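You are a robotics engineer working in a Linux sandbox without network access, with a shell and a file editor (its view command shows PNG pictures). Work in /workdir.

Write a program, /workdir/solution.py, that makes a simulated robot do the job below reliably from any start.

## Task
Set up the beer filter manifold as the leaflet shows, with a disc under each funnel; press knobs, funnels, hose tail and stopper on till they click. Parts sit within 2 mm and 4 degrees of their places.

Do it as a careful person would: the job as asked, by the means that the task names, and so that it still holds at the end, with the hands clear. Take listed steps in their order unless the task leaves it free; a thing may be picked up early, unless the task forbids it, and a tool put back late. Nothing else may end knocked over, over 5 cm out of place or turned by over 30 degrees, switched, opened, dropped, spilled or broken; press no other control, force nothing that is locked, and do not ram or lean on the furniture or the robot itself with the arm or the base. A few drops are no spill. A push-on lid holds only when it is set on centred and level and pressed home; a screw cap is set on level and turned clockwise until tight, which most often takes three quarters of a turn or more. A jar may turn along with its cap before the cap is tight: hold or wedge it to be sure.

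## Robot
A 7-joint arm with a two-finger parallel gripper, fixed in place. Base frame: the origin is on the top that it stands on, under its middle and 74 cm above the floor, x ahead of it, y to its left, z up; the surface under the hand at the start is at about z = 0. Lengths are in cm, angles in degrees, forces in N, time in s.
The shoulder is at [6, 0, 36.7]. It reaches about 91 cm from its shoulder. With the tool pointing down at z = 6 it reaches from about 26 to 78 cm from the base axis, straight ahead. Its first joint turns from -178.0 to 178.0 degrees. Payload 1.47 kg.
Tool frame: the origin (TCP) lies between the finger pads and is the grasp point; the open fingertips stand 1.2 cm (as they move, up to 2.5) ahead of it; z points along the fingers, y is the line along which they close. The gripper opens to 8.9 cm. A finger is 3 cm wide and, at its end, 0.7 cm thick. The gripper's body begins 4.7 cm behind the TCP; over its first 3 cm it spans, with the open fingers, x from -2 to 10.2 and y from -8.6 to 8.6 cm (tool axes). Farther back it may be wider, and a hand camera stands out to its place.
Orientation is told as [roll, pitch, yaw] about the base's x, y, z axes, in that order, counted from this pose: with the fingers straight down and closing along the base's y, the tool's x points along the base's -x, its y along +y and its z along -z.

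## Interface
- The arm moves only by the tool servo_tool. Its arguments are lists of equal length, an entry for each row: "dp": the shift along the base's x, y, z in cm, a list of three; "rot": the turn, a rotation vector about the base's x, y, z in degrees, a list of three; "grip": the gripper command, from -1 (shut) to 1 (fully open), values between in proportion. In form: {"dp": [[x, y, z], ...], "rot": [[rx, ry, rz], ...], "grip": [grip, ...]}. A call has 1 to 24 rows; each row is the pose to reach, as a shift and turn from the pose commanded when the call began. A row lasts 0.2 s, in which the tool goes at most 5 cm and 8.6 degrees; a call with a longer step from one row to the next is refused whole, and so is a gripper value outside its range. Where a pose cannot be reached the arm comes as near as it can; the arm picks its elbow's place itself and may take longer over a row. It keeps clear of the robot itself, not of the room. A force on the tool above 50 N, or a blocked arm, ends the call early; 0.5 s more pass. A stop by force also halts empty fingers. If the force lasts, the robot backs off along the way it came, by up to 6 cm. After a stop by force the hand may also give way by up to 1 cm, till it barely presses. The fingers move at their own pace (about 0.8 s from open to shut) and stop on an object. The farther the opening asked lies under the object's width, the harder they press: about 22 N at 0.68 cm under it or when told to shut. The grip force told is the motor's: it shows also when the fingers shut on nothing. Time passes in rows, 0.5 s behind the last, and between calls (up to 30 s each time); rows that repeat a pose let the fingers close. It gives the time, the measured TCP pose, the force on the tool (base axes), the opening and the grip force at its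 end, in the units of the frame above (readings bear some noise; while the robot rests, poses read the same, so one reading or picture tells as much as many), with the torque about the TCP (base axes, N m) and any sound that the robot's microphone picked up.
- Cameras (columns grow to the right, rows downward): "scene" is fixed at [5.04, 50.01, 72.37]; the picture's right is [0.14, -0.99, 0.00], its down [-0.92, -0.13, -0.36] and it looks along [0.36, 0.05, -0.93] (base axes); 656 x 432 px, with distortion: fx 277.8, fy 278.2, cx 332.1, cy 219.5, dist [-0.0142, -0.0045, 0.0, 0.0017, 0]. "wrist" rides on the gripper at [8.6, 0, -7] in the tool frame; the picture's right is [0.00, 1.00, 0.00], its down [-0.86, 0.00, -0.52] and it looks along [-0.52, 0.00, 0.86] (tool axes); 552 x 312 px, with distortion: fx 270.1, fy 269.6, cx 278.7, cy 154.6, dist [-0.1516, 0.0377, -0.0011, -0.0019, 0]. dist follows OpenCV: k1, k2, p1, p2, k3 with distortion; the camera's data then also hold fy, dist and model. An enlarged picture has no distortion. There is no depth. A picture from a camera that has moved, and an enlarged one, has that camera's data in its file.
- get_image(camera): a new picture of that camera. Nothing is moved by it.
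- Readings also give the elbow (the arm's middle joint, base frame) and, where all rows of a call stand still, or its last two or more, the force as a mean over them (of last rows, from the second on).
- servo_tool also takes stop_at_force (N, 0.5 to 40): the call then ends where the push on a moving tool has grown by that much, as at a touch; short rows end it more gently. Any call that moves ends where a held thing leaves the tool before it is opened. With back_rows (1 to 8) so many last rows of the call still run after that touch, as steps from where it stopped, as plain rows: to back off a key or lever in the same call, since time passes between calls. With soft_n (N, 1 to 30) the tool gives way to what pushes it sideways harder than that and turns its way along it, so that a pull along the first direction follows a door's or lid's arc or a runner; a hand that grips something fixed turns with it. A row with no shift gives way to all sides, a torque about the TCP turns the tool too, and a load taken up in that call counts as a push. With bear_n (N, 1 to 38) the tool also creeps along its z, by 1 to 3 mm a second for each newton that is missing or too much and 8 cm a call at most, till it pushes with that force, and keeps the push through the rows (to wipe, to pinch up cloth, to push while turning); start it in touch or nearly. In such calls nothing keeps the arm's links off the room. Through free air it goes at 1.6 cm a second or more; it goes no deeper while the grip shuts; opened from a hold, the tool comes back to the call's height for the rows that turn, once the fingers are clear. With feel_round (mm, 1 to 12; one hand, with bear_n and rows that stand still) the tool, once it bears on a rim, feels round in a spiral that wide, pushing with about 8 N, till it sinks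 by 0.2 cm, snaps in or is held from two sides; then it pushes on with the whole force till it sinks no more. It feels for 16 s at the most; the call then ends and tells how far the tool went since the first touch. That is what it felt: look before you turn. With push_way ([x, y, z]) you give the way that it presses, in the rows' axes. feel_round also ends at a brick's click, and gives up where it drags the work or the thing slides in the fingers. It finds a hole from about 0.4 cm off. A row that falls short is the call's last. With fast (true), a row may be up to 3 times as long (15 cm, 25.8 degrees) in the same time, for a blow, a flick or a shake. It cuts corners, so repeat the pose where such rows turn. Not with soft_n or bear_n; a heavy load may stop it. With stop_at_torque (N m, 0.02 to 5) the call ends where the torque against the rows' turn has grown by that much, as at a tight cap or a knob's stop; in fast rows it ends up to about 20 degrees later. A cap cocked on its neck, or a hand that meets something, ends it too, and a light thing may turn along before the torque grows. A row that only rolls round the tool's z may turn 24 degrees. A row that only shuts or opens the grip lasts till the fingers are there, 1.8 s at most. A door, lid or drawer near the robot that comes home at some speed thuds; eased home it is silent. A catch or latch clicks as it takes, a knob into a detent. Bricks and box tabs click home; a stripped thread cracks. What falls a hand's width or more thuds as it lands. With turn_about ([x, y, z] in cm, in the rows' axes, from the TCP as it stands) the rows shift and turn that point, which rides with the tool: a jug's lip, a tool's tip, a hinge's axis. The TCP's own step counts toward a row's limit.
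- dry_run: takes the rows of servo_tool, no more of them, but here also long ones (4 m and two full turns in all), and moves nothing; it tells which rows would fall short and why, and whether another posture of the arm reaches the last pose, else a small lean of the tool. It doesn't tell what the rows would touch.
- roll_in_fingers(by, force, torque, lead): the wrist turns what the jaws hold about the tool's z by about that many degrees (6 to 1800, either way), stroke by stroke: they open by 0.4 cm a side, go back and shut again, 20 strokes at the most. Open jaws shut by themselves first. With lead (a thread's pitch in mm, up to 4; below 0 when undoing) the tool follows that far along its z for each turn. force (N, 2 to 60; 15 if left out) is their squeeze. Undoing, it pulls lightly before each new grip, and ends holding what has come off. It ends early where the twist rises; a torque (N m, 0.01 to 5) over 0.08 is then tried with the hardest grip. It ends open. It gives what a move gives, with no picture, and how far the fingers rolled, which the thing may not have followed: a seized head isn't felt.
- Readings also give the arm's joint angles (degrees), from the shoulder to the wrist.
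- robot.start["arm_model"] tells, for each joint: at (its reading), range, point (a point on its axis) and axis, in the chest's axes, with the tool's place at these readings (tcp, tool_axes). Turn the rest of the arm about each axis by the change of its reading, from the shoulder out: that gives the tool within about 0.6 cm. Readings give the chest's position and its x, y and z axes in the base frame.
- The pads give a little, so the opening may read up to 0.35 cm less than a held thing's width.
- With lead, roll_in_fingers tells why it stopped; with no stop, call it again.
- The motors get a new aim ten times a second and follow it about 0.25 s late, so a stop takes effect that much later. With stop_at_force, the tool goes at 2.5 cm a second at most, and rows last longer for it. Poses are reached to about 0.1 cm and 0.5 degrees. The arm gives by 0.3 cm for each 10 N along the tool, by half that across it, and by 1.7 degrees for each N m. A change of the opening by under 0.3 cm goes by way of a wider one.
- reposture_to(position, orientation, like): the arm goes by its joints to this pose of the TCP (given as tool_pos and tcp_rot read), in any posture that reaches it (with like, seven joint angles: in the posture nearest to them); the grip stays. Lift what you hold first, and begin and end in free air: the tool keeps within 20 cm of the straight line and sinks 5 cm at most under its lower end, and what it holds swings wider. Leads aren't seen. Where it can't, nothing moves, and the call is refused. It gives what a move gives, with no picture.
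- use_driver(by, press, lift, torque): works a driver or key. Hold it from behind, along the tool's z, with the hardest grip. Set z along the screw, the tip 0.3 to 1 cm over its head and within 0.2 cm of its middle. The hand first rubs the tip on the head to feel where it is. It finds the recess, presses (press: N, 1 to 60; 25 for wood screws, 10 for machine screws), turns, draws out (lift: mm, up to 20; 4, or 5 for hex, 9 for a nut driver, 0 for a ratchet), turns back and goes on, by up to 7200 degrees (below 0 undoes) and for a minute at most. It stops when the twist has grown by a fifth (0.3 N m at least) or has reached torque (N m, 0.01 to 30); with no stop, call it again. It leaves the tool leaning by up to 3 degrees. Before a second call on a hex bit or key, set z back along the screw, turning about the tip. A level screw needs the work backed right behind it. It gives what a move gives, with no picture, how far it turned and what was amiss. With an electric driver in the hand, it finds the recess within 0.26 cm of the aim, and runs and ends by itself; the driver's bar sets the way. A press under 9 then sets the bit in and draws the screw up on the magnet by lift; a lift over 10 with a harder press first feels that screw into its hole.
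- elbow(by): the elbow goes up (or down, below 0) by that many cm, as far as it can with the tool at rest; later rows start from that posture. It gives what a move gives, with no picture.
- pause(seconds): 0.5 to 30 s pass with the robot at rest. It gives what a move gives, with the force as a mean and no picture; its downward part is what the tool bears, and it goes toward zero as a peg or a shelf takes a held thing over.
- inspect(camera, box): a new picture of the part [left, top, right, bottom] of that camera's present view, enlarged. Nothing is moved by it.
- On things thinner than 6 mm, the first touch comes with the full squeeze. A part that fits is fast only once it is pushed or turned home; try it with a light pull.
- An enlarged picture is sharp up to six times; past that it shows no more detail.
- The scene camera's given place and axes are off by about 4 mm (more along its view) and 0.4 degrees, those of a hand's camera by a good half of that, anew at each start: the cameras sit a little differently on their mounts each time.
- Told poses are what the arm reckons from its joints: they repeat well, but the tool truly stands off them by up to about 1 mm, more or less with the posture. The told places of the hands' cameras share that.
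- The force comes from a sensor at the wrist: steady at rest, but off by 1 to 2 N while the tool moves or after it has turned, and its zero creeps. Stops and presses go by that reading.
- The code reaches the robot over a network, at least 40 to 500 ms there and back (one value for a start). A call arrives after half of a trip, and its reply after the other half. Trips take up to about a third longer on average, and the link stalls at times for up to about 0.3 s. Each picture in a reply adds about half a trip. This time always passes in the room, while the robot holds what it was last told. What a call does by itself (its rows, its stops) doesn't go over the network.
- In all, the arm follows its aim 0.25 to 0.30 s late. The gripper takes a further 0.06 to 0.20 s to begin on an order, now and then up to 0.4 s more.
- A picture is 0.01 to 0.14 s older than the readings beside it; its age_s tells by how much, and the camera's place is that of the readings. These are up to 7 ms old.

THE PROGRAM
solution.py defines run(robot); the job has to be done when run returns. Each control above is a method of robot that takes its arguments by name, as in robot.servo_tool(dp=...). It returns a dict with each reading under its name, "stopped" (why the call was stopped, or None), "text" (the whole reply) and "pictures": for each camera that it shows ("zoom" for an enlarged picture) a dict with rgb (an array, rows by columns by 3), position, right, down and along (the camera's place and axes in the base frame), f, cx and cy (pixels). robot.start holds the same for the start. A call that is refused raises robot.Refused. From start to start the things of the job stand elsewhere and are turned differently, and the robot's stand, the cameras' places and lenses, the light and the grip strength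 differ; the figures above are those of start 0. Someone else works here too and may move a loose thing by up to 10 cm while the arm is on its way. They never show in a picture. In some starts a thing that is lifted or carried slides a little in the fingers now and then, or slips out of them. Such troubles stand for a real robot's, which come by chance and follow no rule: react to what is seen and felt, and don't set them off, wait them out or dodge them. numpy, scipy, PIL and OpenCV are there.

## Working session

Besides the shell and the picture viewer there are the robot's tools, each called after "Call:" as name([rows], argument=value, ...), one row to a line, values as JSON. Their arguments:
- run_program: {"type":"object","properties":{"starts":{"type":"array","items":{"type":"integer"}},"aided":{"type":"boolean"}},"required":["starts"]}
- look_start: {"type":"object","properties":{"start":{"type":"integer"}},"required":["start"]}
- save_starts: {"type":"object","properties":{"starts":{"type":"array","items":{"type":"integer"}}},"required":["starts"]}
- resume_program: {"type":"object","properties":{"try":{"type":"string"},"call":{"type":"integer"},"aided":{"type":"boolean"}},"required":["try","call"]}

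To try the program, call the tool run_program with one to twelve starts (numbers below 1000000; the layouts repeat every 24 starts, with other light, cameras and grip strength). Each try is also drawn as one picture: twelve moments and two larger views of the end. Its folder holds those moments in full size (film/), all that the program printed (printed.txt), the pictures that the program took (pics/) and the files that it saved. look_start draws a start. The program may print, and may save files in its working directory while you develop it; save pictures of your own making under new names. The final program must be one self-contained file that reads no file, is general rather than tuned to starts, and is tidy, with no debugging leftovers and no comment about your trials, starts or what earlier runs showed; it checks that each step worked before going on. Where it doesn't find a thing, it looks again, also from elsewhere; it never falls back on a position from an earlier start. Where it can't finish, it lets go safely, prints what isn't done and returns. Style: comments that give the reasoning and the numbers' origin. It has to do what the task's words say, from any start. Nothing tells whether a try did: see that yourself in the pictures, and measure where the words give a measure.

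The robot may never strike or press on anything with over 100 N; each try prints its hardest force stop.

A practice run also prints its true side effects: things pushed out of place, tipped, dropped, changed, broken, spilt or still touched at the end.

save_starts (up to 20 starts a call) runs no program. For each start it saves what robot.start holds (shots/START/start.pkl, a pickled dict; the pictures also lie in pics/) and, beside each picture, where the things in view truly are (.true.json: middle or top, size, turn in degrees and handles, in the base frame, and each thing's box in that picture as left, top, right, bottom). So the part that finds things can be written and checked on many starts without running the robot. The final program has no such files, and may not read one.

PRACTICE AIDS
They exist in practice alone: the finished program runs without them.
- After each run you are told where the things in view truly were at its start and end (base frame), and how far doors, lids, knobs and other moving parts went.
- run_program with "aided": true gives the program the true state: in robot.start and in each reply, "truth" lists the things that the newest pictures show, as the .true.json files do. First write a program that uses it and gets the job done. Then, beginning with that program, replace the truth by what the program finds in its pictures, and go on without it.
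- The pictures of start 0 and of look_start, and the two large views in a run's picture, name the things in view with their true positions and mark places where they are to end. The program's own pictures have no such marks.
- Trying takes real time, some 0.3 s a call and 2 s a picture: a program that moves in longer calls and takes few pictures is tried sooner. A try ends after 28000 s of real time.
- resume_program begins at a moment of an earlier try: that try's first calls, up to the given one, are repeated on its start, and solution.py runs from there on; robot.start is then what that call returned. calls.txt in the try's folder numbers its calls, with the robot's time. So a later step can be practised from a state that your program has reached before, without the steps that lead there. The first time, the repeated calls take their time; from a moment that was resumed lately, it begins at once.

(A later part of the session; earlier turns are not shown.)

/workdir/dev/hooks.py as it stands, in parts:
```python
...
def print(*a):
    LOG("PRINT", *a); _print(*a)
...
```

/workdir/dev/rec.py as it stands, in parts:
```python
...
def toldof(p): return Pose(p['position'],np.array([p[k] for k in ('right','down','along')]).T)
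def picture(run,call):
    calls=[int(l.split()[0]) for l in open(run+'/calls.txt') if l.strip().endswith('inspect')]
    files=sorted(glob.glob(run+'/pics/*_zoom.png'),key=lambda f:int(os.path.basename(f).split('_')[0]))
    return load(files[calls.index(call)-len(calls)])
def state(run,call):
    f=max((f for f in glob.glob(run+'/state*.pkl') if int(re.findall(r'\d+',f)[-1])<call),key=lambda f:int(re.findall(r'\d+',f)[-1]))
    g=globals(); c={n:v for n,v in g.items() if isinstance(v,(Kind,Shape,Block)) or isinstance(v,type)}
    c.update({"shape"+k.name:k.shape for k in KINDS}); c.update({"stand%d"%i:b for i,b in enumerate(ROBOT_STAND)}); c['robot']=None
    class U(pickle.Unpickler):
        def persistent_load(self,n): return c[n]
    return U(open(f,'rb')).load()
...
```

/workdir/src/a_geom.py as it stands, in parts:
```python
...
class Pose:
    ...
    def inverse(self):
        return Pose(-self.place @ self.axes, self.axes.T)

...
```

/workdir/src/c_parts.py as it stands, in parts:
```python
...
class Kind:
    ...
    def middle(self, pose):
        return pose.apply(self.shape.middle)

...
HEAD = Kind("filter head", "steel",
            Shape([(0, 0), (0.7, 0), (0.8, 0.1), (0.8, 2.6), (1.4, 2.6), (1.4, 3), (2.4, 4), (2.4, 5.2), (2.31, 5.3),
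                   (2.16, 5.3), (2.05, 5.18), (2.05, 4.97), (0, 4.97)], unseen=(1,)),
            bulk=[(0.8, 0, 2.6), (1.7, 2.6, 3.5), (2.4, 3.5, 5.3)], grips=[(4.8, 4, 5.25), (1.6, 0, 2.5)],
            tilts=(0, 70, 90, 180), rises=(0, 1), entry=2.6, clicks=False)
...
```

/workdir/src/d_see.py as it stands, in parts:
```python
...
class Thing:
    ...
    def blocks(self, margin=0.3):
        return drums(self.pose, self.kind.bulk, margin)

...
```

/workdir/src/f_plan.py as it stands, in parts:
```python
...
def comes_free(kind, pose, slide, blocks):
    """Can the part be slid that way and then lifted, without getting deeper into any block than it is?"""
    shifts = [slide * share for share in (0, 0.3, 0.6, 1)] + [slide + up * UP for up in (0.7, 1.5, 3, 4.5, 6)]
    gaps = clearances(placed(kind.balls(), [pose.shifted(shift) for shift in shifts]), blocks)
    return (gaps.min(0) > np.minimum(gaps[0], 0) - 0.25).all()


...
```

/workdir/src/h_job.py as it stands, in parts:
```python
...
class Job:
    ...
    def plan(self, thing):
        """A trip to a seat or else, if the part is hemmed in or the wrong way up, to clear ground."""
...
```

Call:
run_program(starts=[53,54,55,56,57,58,59,72,73,74], aided=true)

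```text
start 53: the program ran to its end; ended at 1534 s after 837 calls; force stops 1, the hardest at 50 N; side effects: none; picture: runs/037_start53/film.png
truly, at the start (base frame, cm): filter manifold middle [32.7, 2.7, 4.1], turned -87.0 degrees; filter head middle [55.0, -28.6, 2.7], turned -159.0 degrees; sintered disc middle [33.7, -23.0, 2.1], turned -90.0 degrees; funnel lid middle [13.7, 39.3, 1.4], turned 99.0 degrees; filter head middle [13.3, -34.8, 2.7], turned -142.0 degrees; sintered disc middle [33.7, -31.0, 2.1], turned -90.0 degrees; funnel lid middle [46.2, 18.4, 1.4], turned 139.0 degrees; filter head middle [16.0, -51.6, 2.7], turned 83.0 degrees; sintered disc middle [33.7, -39.0, 2.1], turned -90.0 degrees; funnel lid middle [42.0, 29.1, 1.4], turned -108.0 degrees; filter funnel middle [29.2, 39.6, 3.4], turned -126.0 degrees; valve knob middle [35.2, 53.8, 1.0], turned 87.0 degrees; filter funnel middle [10.4, 28.9, 3.4], turned -135.0 degrees; valve knob middle [34.2, 31.4, 1.0], turned 171.0 degrees; filter funnel middle [50.7, 45.3, 3.4], turned 29.0 degrees; valve knob middle [40.1, 44.1, 1.0], turned 14.0 degrees
truly, at the end (base frame, cm): filter manifold middle [32.6, 2.7, 4.1], turned -87.0 degrees; funnel lid middle [33.3, -6.8, 17.6], turned 2.0 degrees; funnel lid middle [32.3, 12.2, 17.6], turned 83.0 degrees; funnel lid middle [32.8, 2.7, 17.6], turned -151.0 degrees; filter funnel middle [32.8, 2.7, 13.5], turned -130.0 degrees; valve knob middle [28.1, -7.0, 5.8], turned 42.0 degrees; filter funnel middle [32.3, 12.2, 13.5], turned 177.0 degrees; valve knob middle [27.1, 11.9, 5.8], turned -160.0 degrees; filter funnel middle [33.3, -6.8, 13.5], turned -10.0 degrees; valve knob middle [27.6, 2.4, 5.8],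 turned -141.0 degrees; hose tail middle [33.5, -12.8, 7.5], turned -162.0 degrees; end stopper middle [32.0, 18.2, 6.6], turned 84.0 degrees; manifold leaflet middle [61.9, 1.1, 13.3], turned -90.0 degrees; fitting holder middle [44.0, -27.0, 1.3], turned -90.0 degrees; disc rest middle [33.7, -31.0, 0.9], turned -90.0 degrees
Looking again, as the valve knob is not home.
Looking again, as it slipped out of the fingers.
Looking again, as it slipped out of the fingers.
Looking again, as it slipped out of the fingers.
Looking again, as the filter head is not home.

start 54: the program ran to its end; ended at 1159 s after 750 calls; force stops 0; side effects: none; picture: runs/037_start54/film.png
truly, at the start (base frame, cm): filter manifold middle [27.8, 7.2, 4.1], turned -87.0 degrees; filter head middle [26.0, -44.8, 2.7], turned -9.0 degrees; sintered disc middle [28.7, -18.0, 2.1], turned -90.0 degrees; funnel lid middle [40.9, 17.5, 1.4], turned 123.0 degrees; filter head middle [7.2, -28.0, 2.7], turned -114.0 degrees; sintered disc middle [28.7, -26.0, 2.1], turned -90.0 degrees; funnel lid middle [56.7, 47.3, 1.4], turned 142.0 degrees; filter head middle [50.2, -31.7, 2.7], turned -90.0 degrees; sintered disc middle [28.7, -34.0, 2.1], turned -90.0 degrees; funnel lid middle [19.6, 45.3, 1.4], turned -120.0 degrees; filter funnel middle [26.0, 33.3, 3.4], turned 0.0 degrees; valve knob middle [14.8, 26.5, 1.0], turned -36.0 degrees; filter funnel middle [5.3, 36.8, 3.4], turned -21.0 degrees; valve knob middle [45.4, 45.5, 1.0], turned -15.0 degrees; filter funnel middle [22.5, 56.8, 3.4], turned 65.0 degrees; valve knob middle [44.6, 37.4, 1.0], turned -152.0 degrees
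truly, at the end (base frame, cm): filter manifold middle [27.8, 7.2, 4.1], turned -87.0 degrees; funnel lid middle [27.4, 16.6, 17.6], turned 81.0 degrees; funnel lid middle [28.5, -2.3, 17.6], turned 78.0 degrees; funnel lid middle [28.0, 7.1, 17.6], turned -173.0 degrees; filter funnel middle [27.4, 16.6, 13.5], turned -18.0 degrees; valve knob middle [22.2, 16.4, 5.8], turned 38.0 degrees; filter funnel middle [28.0, 7.1, 13.5], turned -69.0 degrees; valve knob middle [23.3, -2.6, 5.8], turned -43.0 degrees; filter funnel middle [28.5, -2.3, 13.5], turned 27.0 degrees; valve knob middle [22.7, 6.9, 5.8], turned 117.0 degrees; hose tail middle [28.8, -8.3, 7.5], turned -38.0 degrees; end stopper middle [27.0, 22.6, 6.6], turned -54.0 degrees; manifold leaflet middle [56.4, 6.6, 13.3], turned -90.0 degrees; fitting holder middle [39.4, -23.2, 1.3], turned -84.0 degrees; disc rest middle [28.7, -26.0, 0.9], turned -90.0 degrees; filter head holder middle [18.0, -26.0, 1.8], turned -90.0 degrees
Looking again, as the valve knob is not home.

start 55: the program ran to its end; ended at 1172 s after 712 calls; force stops 0; side effects: none; picture: runs/037_start55/film.png
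truly, at the start (base frame, cm): filter manifold middle [24.9, 18.6, 4.1], turned -96.0 degrees; filter head middle [30.9, -39.8, 2.7], turned -124.0 degrees; sintered disc middle [31.0, -9.1, 2.1], turned -86.0 degrees; funnel lid middle [37.7, 50.1, 1.4], turned -162.0 degrees; filter head middle [44.6, -30.0, 2.7], turned 31.0 degrees; sintered disc middle [31.5, -17.0, 2.1], turned -86.0 degrees; funnel lid middle [45.3, 11.5, 1.4], turned -126.0 degrees; filter head middle [13.7, -31.6, 2.7], turned 93.0 degrees; sintered disc middle [32.1, -25.0, 2.1], turned -86.0 degrees; funnel lid middle [35.7, 67.2, 1.4], turned 85.0 degrees; filter funnel middle [27.7, 46.5, 3.4], turned -58.0 degrees; valve knob middle [44.6, 20.9, 1.0], turned 1.0 degrees; filter funnel middle [55.2, 42.7, 3.4], turned 136.0 degrees; valve knob middle [13.4, 53.3, 1.0], turned 153.0 degrees; filter funnel middle [55.7, 55.4, 3.4], turned 58.0 degrees; valve knob middle [37.6, 15.2, 1.0], turned 173.0 degrees
truly, at the end (base frame, cm): filter manifold middle [24.9, 18.5, 4.1], turned -96.0 degrees; funnel lid middle [25.1, 18.5, 17.6], turned -174.0 degrees; funnel lid middle [26.0, 28.0, 17.6], turned -87.0 degrees; funnel lid middle [24.2, 9.1, 17.6], turned -100.0 degrees; filter funnel middle [26.0, 28.0, 13.5], turned -72.0 degrees; valve knob middle [19.9, 19.0, 5.8], turned 68.0 degrees; filter funnel middle [25.1, 18.5, 13.5], turned 147.0 degrees; valve knob middle [18.9, 9.6, 5.8], turned 152.0 degrees; filter funnel middle [24.1, 9.1, 13.5], turned -96.0 degrees; valve knob middle [20.9, 28.5, 5.8], turned -167.0 degrees; hose tail middle [23.5, 3.1, 7.5], turned 171.0 degrees; end stopper middle [26.6, 33.9, 6.6], turned 110.0 degrees

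start 56: the program ran to its end; ended at 1070 s after 724 calls; force stops 0; side effects: none; picture: runs/037_start56/film.png
truly, at the start (base frame, cm): filter manifold middle [43.7, 1.5, 4.1], turned 90.0 degrees; filter head middle [15.2, -30.8, 2.7], turned -97.0 degrees; sintered disc middle [34.7, -25.5, 2.1], turned -90.0 degrees; funnel lid middle [19.3, 20.8, 1.4], turned -100.0 degrees; filter head middle [28.3, -5.7, 2.7], turned -26.0 degrees; sintered disc middle [34.7, -33.5, 2.1], turned -90.0 degrees; funnel lid middle [44.6, 36.4, 1.4], turned 168.0 degrees; filter head middle [46.9, -39.2, 2.7], turned -47.0 degrees; sintered disc middle [34.7, -41.5, 2.1], turned -90.0 degrees; funnel lid middle [-1.4, 31.5, 1.4], turned -13.0 degrees; filter funnel middle [31.6, 56.4, 3.4], turned 137.0 degrees; valve knob middle [44.4, 28.6, 1.0], turned 129.0 degrees; filter funnel middle [29.0, 45.3, 3.4], turned 9.0 degrees; valve knob middle [44.1, 51.4, 1.0], turned -65.0 degrees; filter funnel middle [13.3, 51.0, 3.4], turned 11.0 degrees; valve knob middle [30.4, 23.3, 1.0], turned -30.0 degrees
truly, at the end (base frame, cm): filter manifold middle [43.7, 1.5, 4.1], turned 90.0 degrees; funnel lid middle [43.5, -7.9, 17.6], turned 117.0 degrees; funnel lid middle [43.6, 1.6, 17.6], turned 128.0 degrees; funnel lid middle [43.5, 11.1, 17.6], turned -131.0 degrees; filter funnel middle [43.5, 1.5, 13.5], turned 33.0 degrees; valve knob middle [48.7, 1.5, 5.8], turned -105.0 degrees; filter funnel middle [43.5, -7.9, 13.5], turned -66.0 degrees; valve knob middle [48.7, 11.0, 5.8], turned -125.0 degrees; filter funnel middle [43.4, 11.1, 13.5], turned -69.0 degrees; valve knob middle [48.7, -8.0, 5.8], turned -123.0 degrees; hose tail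 middle [43.5, 17.0, 7.5], turned 136.0 degrees; end stopper middle [43.5, -14.0, 6.6], turned 80.0 degrees; manifold leaflet middle [61.9, 3.0, 13.3], turned -90.0 degrees
Looking again, as it slipped out of the fingers.

start 57: the program ran to its end; ended at 1140 s after 766 calls; force stops 0; side effects: none; picture: runs/037_start57/film.png
truly, at the start (base frame, cm): filter manifold middle [28.7, 16.9, 4.1], turned -87.0 degrees; filter head middle [36.4, -37.0, 2.7], turned 126.0 degrees; sintered disc middle [31.2, -11.6, 2.1], turned -92.0 degrees; funnel lid middle [50.9, 46.0, 1.4], turned 167.0 degrees; filter head middle [8.1, -28.2, 2.7], turned 95.0 degrees; sintered disc middle [30.9, -19.6, 2.1], turned -92.0 degrees; funnel lid middle [44.1, 20.8, 1.4], turned 112.0 degrees; filter head middle [55.8, -18.1, 2.7], turned -82.0 degrees; sintered disc middle [30.6, -27.5, 2.1], turned -92.0 degrees; funnel lid middle [36.9, 62.6, 1.4], turned 131.0 degrees; filter funnel middle [35.1, 44.9, 3.4], turned 139.0 degrees; valve knob middle [48.9, 36.8, 1.0], turned 172.0 degrees; filter funnel middle [9.2, 39.3, 3.4], turned -39.0 degrees; valve knob middle [34.9, 54.1, 1.0], turned 157.0 degrees; filter funnel middle [14.9, 60.0, 3.4], turned 19.0 degrees; valve knob middle [39.5, 30.6, 1.0], turned -112.0 degrees
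truly, at the end (base frame, cm): filter manifold middle [28.6, 16.9, 4.1], turned -87.0 degrees; funnel lid middle [28.9, 16.9, 17.6], turned 158.0 degrees; funnel lid middle [28.3, 26.3, 17.6], turned 127.0 degrees; funnel lid middle [29.3, 7.4, 17.6], turned 72.0 degrees; filter funnel middle [28.3, 26.4, 13.5], turned 127.0 degrees; valve knob middle [23.6, 16.6, 5.8], turned 20.0 degrees; filter funnel middle [28.8, 16.9, 13.5], turned -54.0 degrees; valve knob middle [24.1, 7.1, 5.8], turned 81.0 degrees; filter funnel middle [29.3, 7.4, 13.5], turned -24.0 degrees; valve knob middle [23.1, 26.1, 5.8], turned -66.0 degrees; hose tail middle [29.7, 1.4, 7.5], turned -109.0 degrees; end stopper middle [27.9, 32.4, 6.6], turned 16.0 degrees; manifold leaflet middle [61.9, 13.0, 13.3], turned -90.0 degrees
Looking again, as the valve knob is not home.
Looking again, as it slipped out of the fingers.

start 58: the program ran to its end; ended at 1239 s after 792 calls; force stops 0; side effects: none; picture: runs/037_start58/film.png
truly, at the start (base frame, cm): filter manifold middle [31.7, 2.4, 4.1], turned -91.0 degrees; filter head middle [44.9, -41.7, 2.7], turned -111.0 degrees; sintered disc middle [26.6, -24.7, 2.1], turned -74.0 degrees; funnel lid middle [24.8, 32.5, 1.4], turned -100.0 degrees; filter head middle [12.6, -26.1, 3.7], turned -64.0 degrees; sintered disc middle [28.9, -32.3, 2.1], turned -74.0 degrees; funnel lid middle [45.4, 18.7, 1.4], turned -127.0 degrees; filter head middle [11.9, -43.5, 2.7], turned -136.0 degrees; sintered disc middle [31.1, -40.0, 2.1], turned -74.0 degrees; funnel lid middle [35.4, 37.7, 1.4], turned -86.0 degrees; filter funnel middle [45.3, 6.5, 3.4], turned 21.0 degrees; valve knob middle [17.8, 30.6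, 1.0], turned -109.0 degrees; filter funnel middle [18.9, 23.5, 3.4], turned -48.0 degrees; valve knob middle [23.9, 41.3, 1.0], turned -117.0 degrees; filter funnel middle [11.8, 47.7, 3.4], turned -142.0 degrees; valve knob middle [42.3, 44.5, 1.0], turned 175.0 degrees
truly, at the end (base frame, cm): filter manifold middle [31.6, 2.4, 4.1], turned -91.0 degrees; filter head middle [31.9, 11.9, 8.3], turned -54.0 degrees; funnel lid middle [31.8, 2.5, 17.6], turned -147.0 degrees; funnel lid middle [31.9, 11.9, 17.6], turned -178.0 degrees; funnel lid middle [31.7, -7.1, 17.6], turned -144.0 degrees; filter funnel middle [31.9, 11.9, 13.5], turned 44.0 degrees; valve knob middle [26.7, 12.0, 5.8], turned -27.0 degrees; filter funnel middle [31.8, 2.4, 13.5], turned -23.0 degrees; valve knob middle [26.6, 2.5, 5.8], turned 147.0 degrees; filter funnel middle [31.7, -7.1, 13.5], turned 154.0 degrees; valve knob middle [26.4, -7.0, 5.8], turned 153.0 degrees; hose tail middle [31.6, -13.1, 7.5], turned 159.0 degrees; end stopper middle [32.0, 17.9, 6.6], turned -115.0 degrees; manifold leaflet middle [61.9, 3.0, 13.3], turned -90.0 degrees; fitting holder middle [44.0, -27.0, 1.3], turned -90.0 degrees
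Looking again, as the hose tail lies otherwise than it seemed.
Looking again, as the filter head lies otherwise than it seemed.
Looking again, as the filter head is not where it was.
Looking again, as the filter head is not where it was.

start 59: the program ran to its end; ended at 1665 s after 902 calls; force stops 0; side effects: none; picture: runs/037_start59/film.png
truly, at the start (base frame, cm): filter manifold middle [28.1, 16.4, 4.1], turned -95.0 degrees; filter head middle [43.4, -36.5, 2.7], turned -1.0 degrees; sintered disc middle [30.8, -13.4, 2.1], turned -84.0 degrees; funnel lid middle [23.5, 50.2, 1.4], turned 5.0 degrees; filter head middle [27.7, -41.6, 2.7], turned -141.0 degrees; sintered disc middle [31.6, -21.4, 2.1], turned -84.0 degrees; funnel lid middle [2.0, 24.4, 1.4], turned 130.0 degrees; filter head middle [14.3, -33.9, 2.7], turned 14.0 degrees; sintered disc middle [32.4, -29.3, 2.1], turned -84.0 degrees; funnel lid middle [14.7, 43.2, 1.4], turned 129.0 degrees; filter funnel middle [33.2, 48.7, 3.4], turned -33.0 degrees; valve knob middle [45.8, 53.6, 1.0], turned -128.0 degrees; filter funnel middle [4.3, 55.7, 3.4], turned -110.0 degrees; valve knob middle [44.7, 34.9, 1.0], turned 156.0 degrees; filter funnel middle [23.9, 60.4, 3.4], turned 66.0 degrees; valve knob middle [0.3, 43.5, 1.0], turned -107.0 degrees
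truly, at the end (base frame, cm): filter manifold middle [28.1, 16.4, 4.1], turned -95.0 degrees; funnel lid middle [28.2, 16.4, 17.6], turned -21.0 degrees; funnel lid middle [27.5, 7.0, 17.6], turned 68.0 degrees; filter head middle [29.1, 25.8, 8.3], turned -81.0 degrees; funnel lid middle [29.2, 25.8, 17.6], turned 95.0 degrees; filter funnel middle [29.1, 25.8, 13.5], turned -58.0 degrees; valve knob middle [22.2, 7.4, 5.8], turned -21.0 degrees; filter funnel middle [27.5, 6.9, 13.5], turned -177.0 degrees; valve knob middle [23.9, 26.3, 5.8], turned -99.0 degrees; filter funnel middle [28.2, 16.4, 13.5], turned 3.0 degrees; valve knob middle [23.1, 16.8, 5.8], turned -146.0 degrees; hose tail middle [26.9, 0.9, 7.5], turned 87.0 degrees; end stopper middle [29.7, 31.8, 6.6], turned -87.0 degrees; manifold leaflet middle [61.9, 13.0, 13.3], turned -90.0 degrees
Looking again, as the valve knob is not home.
Looking again, as the valve knob is not home.
Looking again, as the stopper lies otherwise than it seemed.
Looking again, as the filter head lies otherwise than it seemed.
Looking again, as the filter head is not where it was.
Looking again, as it slipped out of the fingers.

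start 72: the program ran to its end; ended at 1187 s after 734 calls; force stops 0; side effects: none; picture: runs/037_start72/film.png
truly, at the start (base frame, cm): filter manifold middle [28.4, 20.9, 4.1], turned 90.0 degrees; filter head middle [17.4, 17.7, 2.7], turned 69.0 degrees; sintered disc middle [26.0, -3.2, 2.1], turned -89.0 degrees; funnel lid middle [43.5, 52.7, 1.4], turned 167.0 degrees; filter head middle [36.3, -22.3, 2.7], turned 13.0 degrees; sintered disc middle [26.1, -11.2, 2.1], turned -89.0 degrees; funnel lid middle [1.0, 69.1, 1.4], turned 148.0 degrees; filter head middle [49.6, -14.6, 2.7], turned -108.0 degrees; sintered disc middle [26.2, -19.2, 2.1], turned -89.0 degrees; funnel lid middle [18.9, 50.4, 1.4], turned -82.0 degrees; filter funnel middle [6.9, 45.0, 3.4], turned -99.0 degrees; valve knob middle [44.7, 62.9, 1.0], turned 53.0 degrees; filter funnel middle [10.0, 56.3, 3.4], turned 95.0 degrees; valve knob middle [29.8, 72.3, 1.0], turned -39.0 degrees; filter funnel middle [19.8, 65.2, 3.4], turned 17.0 degrees; valve knob middle [33.0, 65.1, 1.0], turned 159.0 degrees
truly, at the end (base frame, cm): filter manifold middle [28.3, 20.9, 4.1], turned 90.0 degrees; funnel lid middle [28.3, 21.0, 17.6], turned 157.0 degrees; funnel lid middle [28.2, 30.4, 17.6], turned 109.0 degrees; funnel lid middle [28.3, 11.4, 17.6], turned -131.0 degrees; filter funnel middle [28.2, 11.4, 13.5], turned -170.0 degrees; valve knob middle [33.4, 20.9, 5.8], turned 167.0 degrees; filter funnel middle [28.2, 20.9, 13.5], turned 24.0 degrees; valve knob middle [33.4, 30.4, 5.8], turned 63.0 degrees; filter funnel middle [28.2, 30.4, 13.5], turned -10.0 degrees; valve knob middle [33.4, 11.4, 5.8], turned -176.0 degrees; hose tail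 middle [28.1, 36.4, 7.5], turned -98.0 degrees; end stopper middle [28.2, 5.4, 6.6], turned -92.0 degrees; manifold leaflet middle [54.5, 21.4, 13.3], turned -90.0 degrees
Looking again, as the valve knob is not where it was.
Looking again, as the stopper lies otherwise than it seemed.
Looking again, as the stopper is not home.

start 73: the program ran to its end; ended at 1152 s after 757 calls; force stops 0; side effects: none; picture: runs/037_start73/film.png
truly, at the start (base frame, cm): filter manifold middle [30.2, 12.2, 4.1], turned -89.0 degrees; filter head middle [45.4, -0.4, 2.7], turned -52.0 degrees; sintered disc middle [30.8, -14.6, 2.1], turned -78.0 degrees; funnel lid middle [9.9, 25.6, 1.4], turned -154.0 degrees; filter head middle [20.1, -29.6, 3.2], turned -97.0 degrees; sintered disc middle [32.4, -22.4, 2.1], turned -78.0 degrees; funnel lid middle [13.0, 60.7, 1.4], turned 158.0 degrees; filter head middle [21.4, -37.4, 2.7], turned -79.0 degrees; sintered disc middle [34.1, -30.3, 2.1], turned -78.0 degrees; funnel lid middle [42.9, 38.8, 1.4], turned -84.0 degrees; filter funnel middle [36.8, 49.2, 3.4], turned 139.0 degrees; valve knob middle [22.2, 38.6, 1.0], turned 157.0 degrees; filter funnel middle [24.3, 47.3, 3.4], turned 143.0 degrees; valve knob middle [18.2, 20.4, 1.0], turned -19.0 degrees; filter funnel middle [30.1, 57.8, 3.4], turned 90.0 degrees; valve knob middle [47.0, 19.9, 1.0], turned 111.0 degrees
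truly, at the end (base frame, cm): filter manifold middle [30.1, 12.2, 4.1], turned -89.0 degrees; funnel lid middle [30.0, 21.7, 17.6], turned -156.0 degrees; funnel lid middle [30.5, 2.7, 17.6], turned 87.0 degrees; funnel lid middle [30.2, 12.2, 17.6], turned -107.0 degrees; filter funnel middle [30.2, 12.2, 13.5], turned 122.0 degrees; valve knob middle [25.3, 2.6, 5.8], turned -111.0 degrees; filter funnel middle [30.0, 21.7, 13.5], turned 136.0 degrees; valve knob middle [24.8, 21.6, 5.8], turned -69.0 degrees; filter funnel middle [30.5, 2.7, 13.5], turned 55.0 degrees; valve knob middle [25.0, 12.1, 5.8], turned 159.0 degrees; hose tail middle [30.6, -3.3, 7.5], turned 103.0 degrees; end stopper middle [29.9, 27.7, 6.6], turned 160.0 degrees; manifold leaflet middle [61.1, 10.6, 13.3], turned -89.0 degrees; fitting holder middle [44.0, -17.0, 1.3], turned -90.0 degrees
Looking again, as it slipped out of the fingers.

start 74: the program ran to its end; ended at 1093 s after 728 calls; force stops 0; side effects: none; picture: runs/037_start74/film.png
truly, at the start (base frame, cm): filter manifold middle [29.5, 14.8, 4.1], turned -78.0 degrees; filter head middle [44.6, 5.4, 2.7], turned -7.0 degrees; sintered disc middle [32.0, -10.5, 2.1], turned -87.0 degrees; filter head middle [22.7, -19.7, 3.7], turned -93.0 degrees; sintered disc middle [32.4, -18.5, 2.1], turned -87.0 degrees; funnel lid middle [45.0, 31.5, 1.4], turned 116.0 degrees; filter head middle [12.9, -30.0, 2.7], turned 11.0 degrees; sintered disc middle [32.9, -26.5, 2.1], turned -87.0 degrees; funnel lid middle [51.3, 40.7, 1.4], turned -104.0 degrees; filter funnel middle [29.1, 62.9, 3.4], turned 100.0 degrees; valve knob middle [44.5, 44.0, 1.0], turned -23.0 degrees; filter funnel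 middle [23.8, 51.6, 3.4], turned 115.0 degrees; valve knob middle [3.1, 56.3, 1.0], turned 125.0 degrees; filter funnel middle [10.7, 46.9, 3.4], turned 129.0 degrees; valve knob middle [35.9, 46.2, 1.0], turned 36.0 degrees; hose tail middle [41.4, -9.0, 2.5], turned 42.0 degrees
truly, at the end (base frame, cm): filter manifold middle [29.5, 14.8, 4.1], turned -78.0 degrees; funnel lid middle [29.7, 14.8, 17.6], turned -17.0 degrees; funnel lid middle [27.8, 24.1, 17.6], turned 128.0 degrees; funnel lid middle [31.6, 5.5, 17.6], turned -134.0 degrees; filter funnel middle [31.6, 5.6, 13.5], turned 69.0 degrees; valve knob middle [24.6, 13.8, 5.8], turned 18.0 degrees; filter funnel middle [27.8, 24.1, 13.5], turned 87.0 degrees; valve knob middle [26.5, 4.5, 5.8], turned 55.0 degrees; filter funnel middle [29.7, 14.8, 13.5], turned 99.0 degrees; valve knob middle [22.7, 23.1, 5.8], turned 116.0 degrees; hose tail middle [32.8, -0.3, 7.5], turned 37.0 degrees; manifold leaflet middle [61.9, 13.0, 13.3], turned -90.0 degrees; disc rest middle [32.4, -18.5, 0.9], turned -87.0 degrees; fitting holder middle [44.0, -17.0, 1.3], turned -90.0 degrees
```

```bash
cd /workdir && python dev/brief.py runs/037_start53 runs/037_start58 runs/037_start59 | cut -c1-230
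```

```text
===== runs/037_start53
   #73 found 17; weak:  
#131 PLAN valve knob [35.35, 53.76, 0.0] t0 -> right valve a0 w2.4 tip [0.0, 0.25] gaps 7.54 0.8
   #163 PRINT Looking again, as the valve knob is not home. 
   #173 STOPPED stopped in row 15: the force on the tool passed its limit at 50 N (the readings are from after the stop); the commanded pose is now the measured one [28.15, -7.1, 9.32] [0.2, -0.1, -0.1] 0.0 
   #175 PRESSED ['snap'] 
#207 PLAN stopper [39.05, -40.36, 0.0] t0 -> black port a0 w2.1 tip [0.0, 1.55] gaps 1.8 0.39
   #242 check stopper True 0.59 dz 0.26 off 0.01 tilt 0.53 views 1 
#271 PLAN filter head [13.2, -34.81, 0.0] t0 -> middle socket a0 w4.8 tip [0.0, 3.48] gaps 5.44 2.71
   #287 STOPPED stopped in row 12: the held thing left the tool; the commanded pose is now the measured one [13.24, -34.8, 10.65] [0.0, -0.2, -0.2] 0.0 
   #287 PRINT Looking again, as it slipped out of the fingers. 
   #298 look_round [13.24, -34.8, 10.65] gone [] new [('filter head', [9.8, -30.9, 2.7], 180, np.float64(0.68))] 
#298 PLAN filter head [9.84, -30.92, 5.32] t179 -> [4.59, -40.47, 0.89] a135 w1.6 tip [-0.32, 1.78] gaps 9.83 4.87
#318 PLAN filter head [4.58, -40.51, 0.88] t69 -> middle socket a-55 w4.8 tip [-1.02, 3.91] gaps 8.53 3.18
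#358 PLAN filter head [15.87, -51.6, 0.0] t0 -> right socket a0 w4.8 tip [0.0, 3.48] gaps 8.44 2.38
   #378 STOPPED stopped in row 11: the held thing left the tool; the commanded pose is now the measured one [15.86, -51.54, 10.34] [-0.1, -0.7, 0.5] 0.0 
   #378 PRINT Looking again, as it slipped out of the fingers. 
   #388 look_round [15.86, -51.54, 10.34] gone [] new [('filter head', [15.7, -51.5, 2.6], 0, np.float64(0.83))] 
#388 PLAN filter head [15.75, -51.54, 0.0] t0 -> right socket a0 w4.8 tip [0.0, 3.48] gaps 6.43 2.47
   #398 look 0.61 d [0.13, 0.04, -0.51] tilt 0.0 low -0.51 along% 0.0 
   #401 look 0.54 d [0.09, 0.03, 0.09] tilt 0.0 low -0.42 along% 0.0 
   #408 STOPPED stopped in row 12: the held thing left the tool; the commanded pose is now the measured one [16.04, -51.38, 11.27] [-0.3, 0.5, 0.1] 0.0 
   #408 PRINT Looking again, as it slipped out of the fingers. 
   #419 look_round [16.04, -51.38, 11.27] gone [] new [('filter head', [15.6, -48.8, 1.7], 68, np.float64(0.49))] 
#419 PLAN filter head [15.32, -46.39, 0.73] t68 -> right socket a40 w4.8 tip [0.74, 3.74] gaps 46.52 2.47
   #441 carry False len 78.8 of 48.23 s 0.0 calls 0 dj 150.92 
   #455 check filter head False 0.74 dz 0.01 off 0.24 tilt 6.01 views 1 
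   #455 PRINT Looking again, as the filter head is not home. 
#779 PLAN lid [13.77, 39.25, 0.0] t0 -> right socket a0 w1.6 tip [0.0, 1.15] gaps 11.29 4.03
   #836 END (1111s)
===== runs/037_start58
   #73 found 17; weak:  
#168 PLAN hose tail [47.98, -13.9, 1.0] t0 -> red port a0 w2.1 tip [0.0, 1.55] gaps 2.74 0.39
   #176 look 0.85 d [0.08, 0.14, -1.0] tilt 0.0 low 0.0 along% -0.45 
   #176 PRINT Looking again, as the hose tail lies otherwise than it seemed. 
#240 PLAN filter head [12.51, -26.06, 1.0] t0 -> [26.23, 50.07, 0.0] a0 w4.8 tip [0.0, 3.48] gaps 0.61 6.67
   #256 load 0.57 d [-0.97, -0.0, -0.49] turn [0.28, -24.1, -0.0] 
#264 PLAN filter head [44.57, -41.65, 1.0] t0 -> left socket a0 w4.8 tip [0.0, 3.48] gaps 5.42 2.46
   #274 look 0.7 d [0.28, -0.03, -1.0] tilt 0.0 low 0.0 along% 0.09 
   #274 PRINT Looking again, as the filter head lies otherwise than it seemed. 
#305 PLAN filter head [26.27, 50.07, 0.0] t0 -> middle socket a0 w4.8 tip [0.0, 3.48] gaps 7.66 2.78
   #314 look none 
   #314 PRINT Looking again, as the filter head is not where it was. 
   #324 look_round [26.28, 50.07, 2.65] gone [] new [('filter head', [26.9, 50.3, 1.7], 68, np.float64(0.59))] 
#324 PLAN filter head [25.17, 48.61, 0.71] t67 -> middle socket a40 w4.8 tip [0.74, 3.74] gaps 27.17 1.89
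   #340 look none 
   #341 PRINT Looking again, as the filter head is not where it was. 
   #351 look_round [26.83, 50.54, 1.72] gone [] new [('filter head', [18.7, 43.0, 1.7], 68, np.float64(0.62))] 
#351 PLAN filter head [16.63, 41.57, 0.72] t67 -> middle socket a25 w4.8 tip [0.42, 3.72] gaps 2.08 2.69
#476 PLAN disc [28.74, -32.38, 1.8] t0 -> middle socket a0 w4.0 tip [0.0, -0.9] gaps 0.3 3.99
   #497 load 0.53 d [0.0, 0.01, 0.16] turn [-0.31, -8.03, 0.0] 
#738 PLAN lid [35.39, 37.55, 0.0] t0 -> right socket a0 w1.6 tip [0.0, 1.15] gaps 11.88 4.07
   #792 END (1003s)
===== runs/037_start59
   #72 found 17; weak:  
#72 PLAN valve knob [44.51, 35.16, 0.0] t0 -> left valve a0 w2.4 tip [0.0, 0.25] gaps 3.73 0.84
   #103 FEEL [0.02, 0.12, 0.9] 
#107 PLAN valve knob [0.01, 43.57, 0.0] t0 -> middle valve a0 w2.4 tip [0.0, 0.25] gaps 4.17 0.8
   #137 ['heard: pop'] 
   #139 PRINT Looking again, as the valve knob is not home. 
   #151 PRESSED ['snap', 'pop', 'snap'] 
#158 PLAN valve knob [45.42, 53.83, 0.0] t0 -> right valve a13 w2.4 tip [0.09, 0.56] gaps 4.02 0.79
   #192 PRINT Looking again, as the valve knob is not home. 
   #206 PRESSED ['snap'] 
#240 PLAN stopper [42.11, 6.34, 1.0] t0 -> black port a0 w2.1 tip [0.0, 1.55] gaps 6.83 0.41
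   #250 look 0.72 d [-0.07, -0.21, -1.0] tilt 0.0 low 0.0 along% -0.89 
   #250 PRINT Looking again, as the stopper lies otherwise than it seemed. 
#275 PLAN filter head [14.6, -33.85, 1.0] t0 -> left socket a0 w4.8 tip [0.0, 3.48] gaps 4.24 2.49
   #285 look 0.73 d [-0.21, 0.06, -1.0] tilt 0.0 low 0.0 along% 0.08 
   #285 PRINT Looking again, as the filter head lies otherwise than it seemed. 
#285 PLAN filter head [14.39, -33.79, 0.0] t0 -> left socket a0 w4.8 tip [0.0, 3.48] gaps 4.24 2.49
   #300 look none 
   #301 PRINT Looking again, as the filter head is not where it was. 
   #312 look_round [14.39, -33.79, 2.65] gone [] new [('filter head', [6.4, -28.4, 2.7], 179, np.float64(0.71))] 
#312 PLAN filter head [6.42, -28.46, 5.33] t179 -> [7.41, -40.47, 0.89] a135 w1.6 tip [-0.32, 1.78] gaps 4.83 58.08
#335 PLAN filter head [7.45, -40.5, 0.9] t70 -> left socket a-55 w4.8 tip [-1.02, 3.91] gaps 7.56 1.91
#610 PLAN funnel [32.93, 48.84, 0.0] t0 -> left socket a0 w5.6 tip [0.0, 4.3] gaps 4.23 5.39
   #627 STOPPED stopped in row 12: the held thing left the tool; the commanded pose is now the measured one [43.8, 41.42, 14.93] [1.1, 0.0, 1.0] 0.0 
   #627 PRINT Looking again, as it slipped out of the fingers. 
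   #635 check funnel False 0.0 dz 0.01 off 0.11 tilt 1.93 views 2 
   #651 look_round [29.07, 25.76, 10.1] gone [] new [] 
   #661 look_round [43.8, 41.42, 14.93] gone [] new [('funnel', [39.2, 46.5, 3.4], 0, np.float64(0.93))] 
#695 PLAN funnel [23.53, 60.55, 0.0] t0 -> middle socket a0 w5.6 tip [0.0, 4.3] gaps 4.57 4.28
   #699 below disc False 0.86 dz -0.04 off 0.15 tilt 8.62 views 1 
#758 PLAN lid [1.87, 24.47, 0.0] t0 -> [2.03, -37.79, 0.0] a-6 w1.6 tip [-0.06, 1.25] gaps 0.41 13.73
#844 PLAN lid [2.04, -37.77, 0.0] t0 -> right socket a0 w1.6 tip [0.0, 1.15] gaps 14.27 4.12
   #901 END (1216s)
```

```bash
cd /workdir && awk -F'#' '{split($2,a,"]"); if (a[1]>=240 && a[1]<=264) print}' runs/037_start58/log.txt | cut -c1-200; echo; awk -F'#' '{split($2,a,"]"); if (a[1]>=285 && a[1]<=312) print}' runs/037_start59/log.txt | cut -c1-200; ls runs/037_start58/m2[4-6]* runs/037_start59/m2[89]* runs/037_start59/m30*; python - <<'EOF'
import cv2,glob,numpy as np
fs=sorted(glob.glob('/workdir/runs/037_start58/m2[45]*'))[-3:]+sorted(glob.glob('/workdir/runs/037_start59/m2[89]*look*')+glob.glob('/workdir/runs/037_start59/m30*'))[-3:]
print(fs)
ims=[cv2.resize(cv2.imread(f),(552,312)) for f in fs]
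cv2.imwrite('/tmp/a.png',np.vstack([np.hstack(ims[:3]),np.hstack(ims[3:6])]))
EOF
```

```text
[ 321  358s #240]   check stopper True 0.68 dz 0.17 off 0.02 tilt 0.38 views 1
[ 322  358s #240] PLAN filter head [12.51, -26.06, 1.0] t0 -> [26.23, 50.07, 0.0] a0 w4.8 tip [0.0, 3.48] gaps 0.61 6.67
[ 326  366s #245]   look 0.72 d [0.1, 0.03, 0.0] tilt 0.0 low 1.0 along% 0.09
[ 329  370s #248]   look 0.7 d [0.01, 0.0, 0.0] tilt 0.0 low 1.0 along% -0.23
[ 337  384s #255]   took err [0.05, 0.1, 0.04] gap 4.68 F [0.2, -0.1, -1.3]
[ 339  384s #256]   load 0.57 d [-0.97, -0.0, -0.49] turn [0.28, -24.1, -0.0]
[ 363  406s #260]   carry True len 138.58 of 78.93 s 21.9 calls 4 dj 46.22
[ 370  415s #264] PLAN filter head [44.57, -41.65, 1.0] t0 -> left socket a0 w4.8 tip [0.0, 3.48] gaps 5.42 2.46

[ 424  500s #285]   look 0.73 d [-0.21, 0.06, -1.0] tilt 0.0 low 0.0 along% 0.08
[ 424  500s #285] PRINT Looking again, as the filter head lies otherwise than it seemed.
[ 424  500s #285] PLAN filter head [14.39, -33.79, 0.0] t0 -> left socket a0 w4.8 tip [0.0, 3.48] gaps 4.24 2.49
[ 428  508s #291]   seat True 0.91 d [0.01, 0.03]
[ 429  508s #291]   free filter head False 0.2 dz 0.82 off 1.19 tilt 6.73 views 1
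[ 434  521s #297]   look 0.72 d [0.0, -0.0, 0.0] tilt 0.0 low 0.0 along% 0.1
[ 437  526s #300]   look none
[ 438  529s #301] PRINT Looking again, as the filter head is not where it was.
[ 476  560s #312] look_round [14.39, -33.79, 2.65] gone [] new [('filter head', [6.4, -28.4, 2.7], 179, np.float64(0.71))]
[ 508  560s #312] PLAN filter head [6.42, -28.46, 5.33] t179 -> [7.41, -40.47, 0.89] a135 w1.6 tip [-0.32, 1.78] gaps 4.83 58.08
runs/037_start58/m240_checkpper.jpg
runs/037_start58/m245_lookhead.jpg
runs/037_start58/m248_lookhead.jpg
runs/037_start58/m256_loadhead.jpg
runs/037_start58/m269_seat.jpg
runs/037_start59/m285_lookhead.jpg
runs/037_start59/m291_seat.jpg
runs/037_start59/m297_lookhead.jpg
runs/037_start59/m300_lookhead.jpg
['/workdir/runs/037_start58/m245_lookhead.jpg', '/workdir/runs/037_start58/m248_lookhead.jpg', '/workdir/runs/037_start58/m256_loadhead.jpg', '/workdir/runs/037_start59/m285_lookhead.jpg', '/workdir/runs/037_start59/m297_lookhead.jpg', '/workdir/runs/037_start59/m300_lookhead.jpg']
```

View /tmp/a.png

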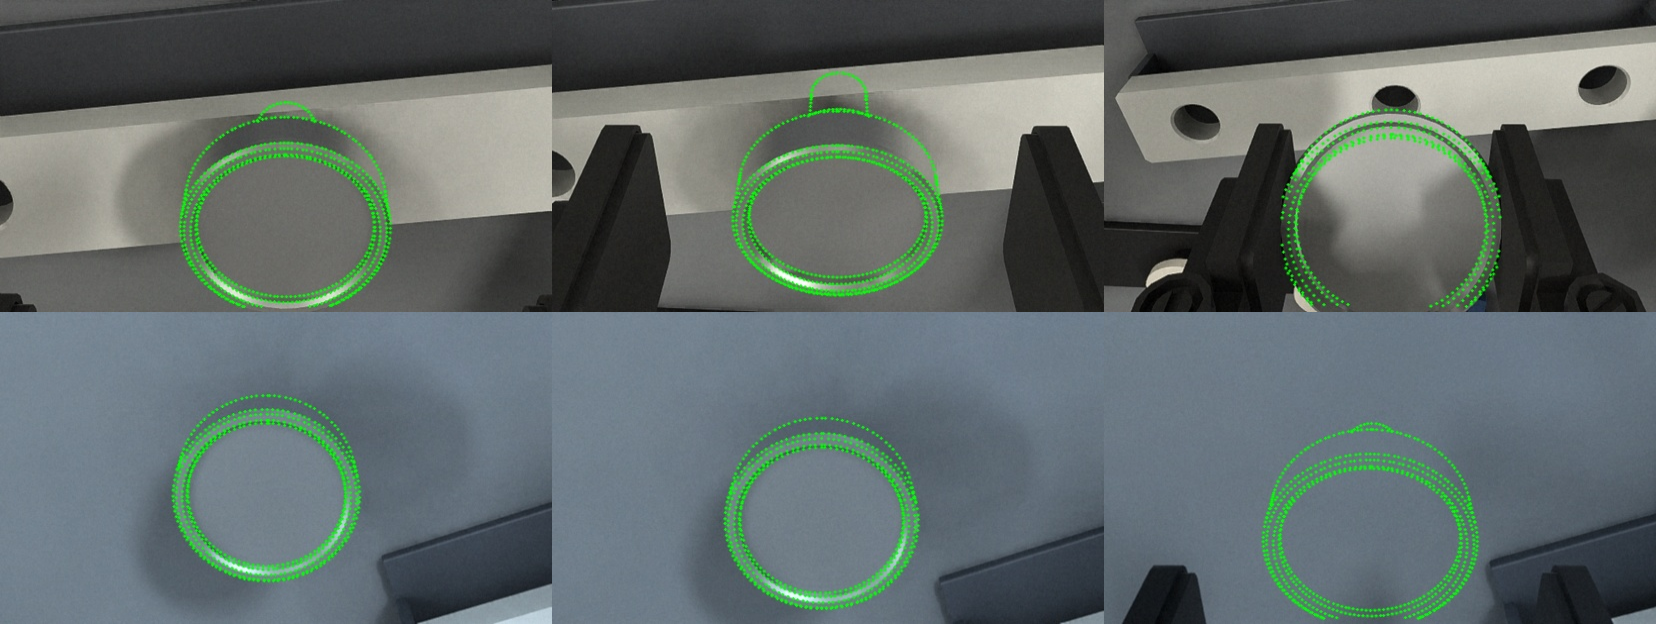

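```bash
cd /workdir && cat > dev/t53.py <<'EOF'
exec(open('/workdir/dev/rec.py').read())
run='runs/037_start58'
job=state(run,241)
for c in (248,256):
    print(c,(toldof(picture(run,c))@job.arm.mount.inverse()).place.round(2))
t=[t for t in job.bench.loose if t.kind is HEAD and t.middle[0]<13 and t.middle[1]>-30][0]
print(comes_free(HEAD,t.pose,np.zeros(3),job.bench.blocks(t)), job.plan(t).pick.slide)
EOF
OMP_NUM_THREADS=1 python dev/t53.py; grep -h -B3 "left the tool" runs/037_start53/log.txt | cut -c1-200; echo; grep "left the tool" runs/0{16,21,23,33,36,37}*/log.txt | sed -E 's/: the held.*measured one//; s/\[ *[0-9]+ +[0-9]+s//' | cut -c1-120
```

```text
248 [  9.32 -27.24  10.72]
256 [  9.29 -27.14  12.79]
False [-3.28892417 -1.1970705   0.        ]
[ 391  481s #275]   free filter head False 0.17 dz 1.5 off 1.0 tilt 8.67 views 1
[ 395  490s #280]   look 0.88 d [0.08, -0.01, 0.0] tilt 0.0 low 0.0 along% 0.05
[ 397  496s #283]   look 0.87 d [-0.03, -0.01, 0.0] tilt 0.0 low 0.0 along% 0.03
[ 402  505s #287]     STOPPED stopped in row 12: the held thing left the tool; the commanded pose is now the measured one [13.24, -34.8, 10.65] [0.0, -0.2, -0.2] 0.0
--
[ 573  693s #363]   free filter head False 0.24 dz 0.96 off 0.82 tilt 4.99 views 1
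[ 577  702s #368]   look 0.85 d [0.04, 0.03, 0.0] tilt 0.0 low -0.0 along% -0.03
[ 579  707s #371]   look 0.86 d [-0.03, 0.01, 0.0] tilt 0.0 low 0.0 along% -0.05
[ 584  719s #378]     STOPPED stopped in row 11: the held thing left the tool; the commanded pose is now the measured one [15.86, -51.54, 10.34] [-0.1, -0.7, 0.5] 0.0
--
[ 606  746s #393]   free filter head False 0.1 dz 2.61 off 1.16 tilt 4.46 views 1
[ 609  754s #398]   look 0.61 d [0.13, 0.04, -0.51] tilt 0.0 low -0.51 along% 0.0
[ 611  759s #401]   look 0.54 d [0.09, 0.03, 0.09] tilt 0.0 low -0.42 along% 0.0
[ 616  772s #408]     STOPPED stopped in row 12: the held thing left the tool; the commanded pose is now the measured one [16.04, -51.38, 11.27] [-0.3, 0.5, 0.1] 0.0

runs/016_start2/log.txt: #374]     STOPPED the held thing left the tool; the commanded pose is now the measured one [45.
runs/016_start6/log.txt: #488]     STOPPED the held thing left the tool; the commanded pose is now the measured one [28.
runs/033_start32/log.txt: #305]     STOPPED stopped in row 24 [32.47, -0.97, 14.04] [0.0, -0.2, -0.1] 0.0
runs/036_start34/log.txt: #202]     STOPPED stopped in row 17 [41.79, -5.82, 11.07] [0.0, 1.8, -1.4] 0.0
runs/036_start34/log.txt: #923]     STOPPED stopped in row 19 [45.15, 18.77, 12.06] [0.1, -2.9, 0.0] 0.0
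runs/036_start51/log.txt: #339]     STOPPED stopped in row 11 [23.51, -57.9, 13.98] [0.2, -0.3, -0.3] 0.0
runs/036_start51/log.txt: #639]     STOPPED stopped in row 10 [44.53, -18.99, 15.09] [-1.6, -1.8, 0.1] 0.0
runs/036_start52/log.txt: #560]     STOPPED stopped in row 24 [40.64, 41.86, 15.05] [1.0, -0.7, 0.1] 0.0
runs/037_start53/log.txt: #287]     STOPPED stopped in row 12 [13.24, -34.8, 10.65] [0.0, -0.2, -0.2] 0.0
runs/037_start53/log.txt: #378]     STOPPED stopped in row 11 [15.86, -51.54, 10.34] [-0.1, -0.7, 0.5] 0.0
runs/037_start53/log.txt: #408]     STOPPED stopped in row 12 [16.04, -51.38, 11.27] [-0.3, 0.5, 0.1] 0.0
runs/037_start56/log.txt: #247]     STOPPED stopped in row 10 [28.33, -5.72, 9.64] [0.3, -0.3, -0.4] 0.0
runs/037_start57/log.txt: #675]     STOPPED stopped in row 1 [45.01, 25.06, 12.01] [0.2, 0.1, 0.0] 0.0
runs/037_start59/log.txt: #627]     STOPPED stopped in row 12 [43.8, 41.42, 14.93] [1.1, 0.0, 1.0] 0.0
runs/037_start73/log.txt: #669]     STOPPED stopped in row 23 [41.36, 42.68, 12.07] [1.9, -1.4, -0.8] 0.0<string>:16: DeprecationWarning: Pickle, copy, and deepcopy support will be removed from itertools in Python 3.14.
```

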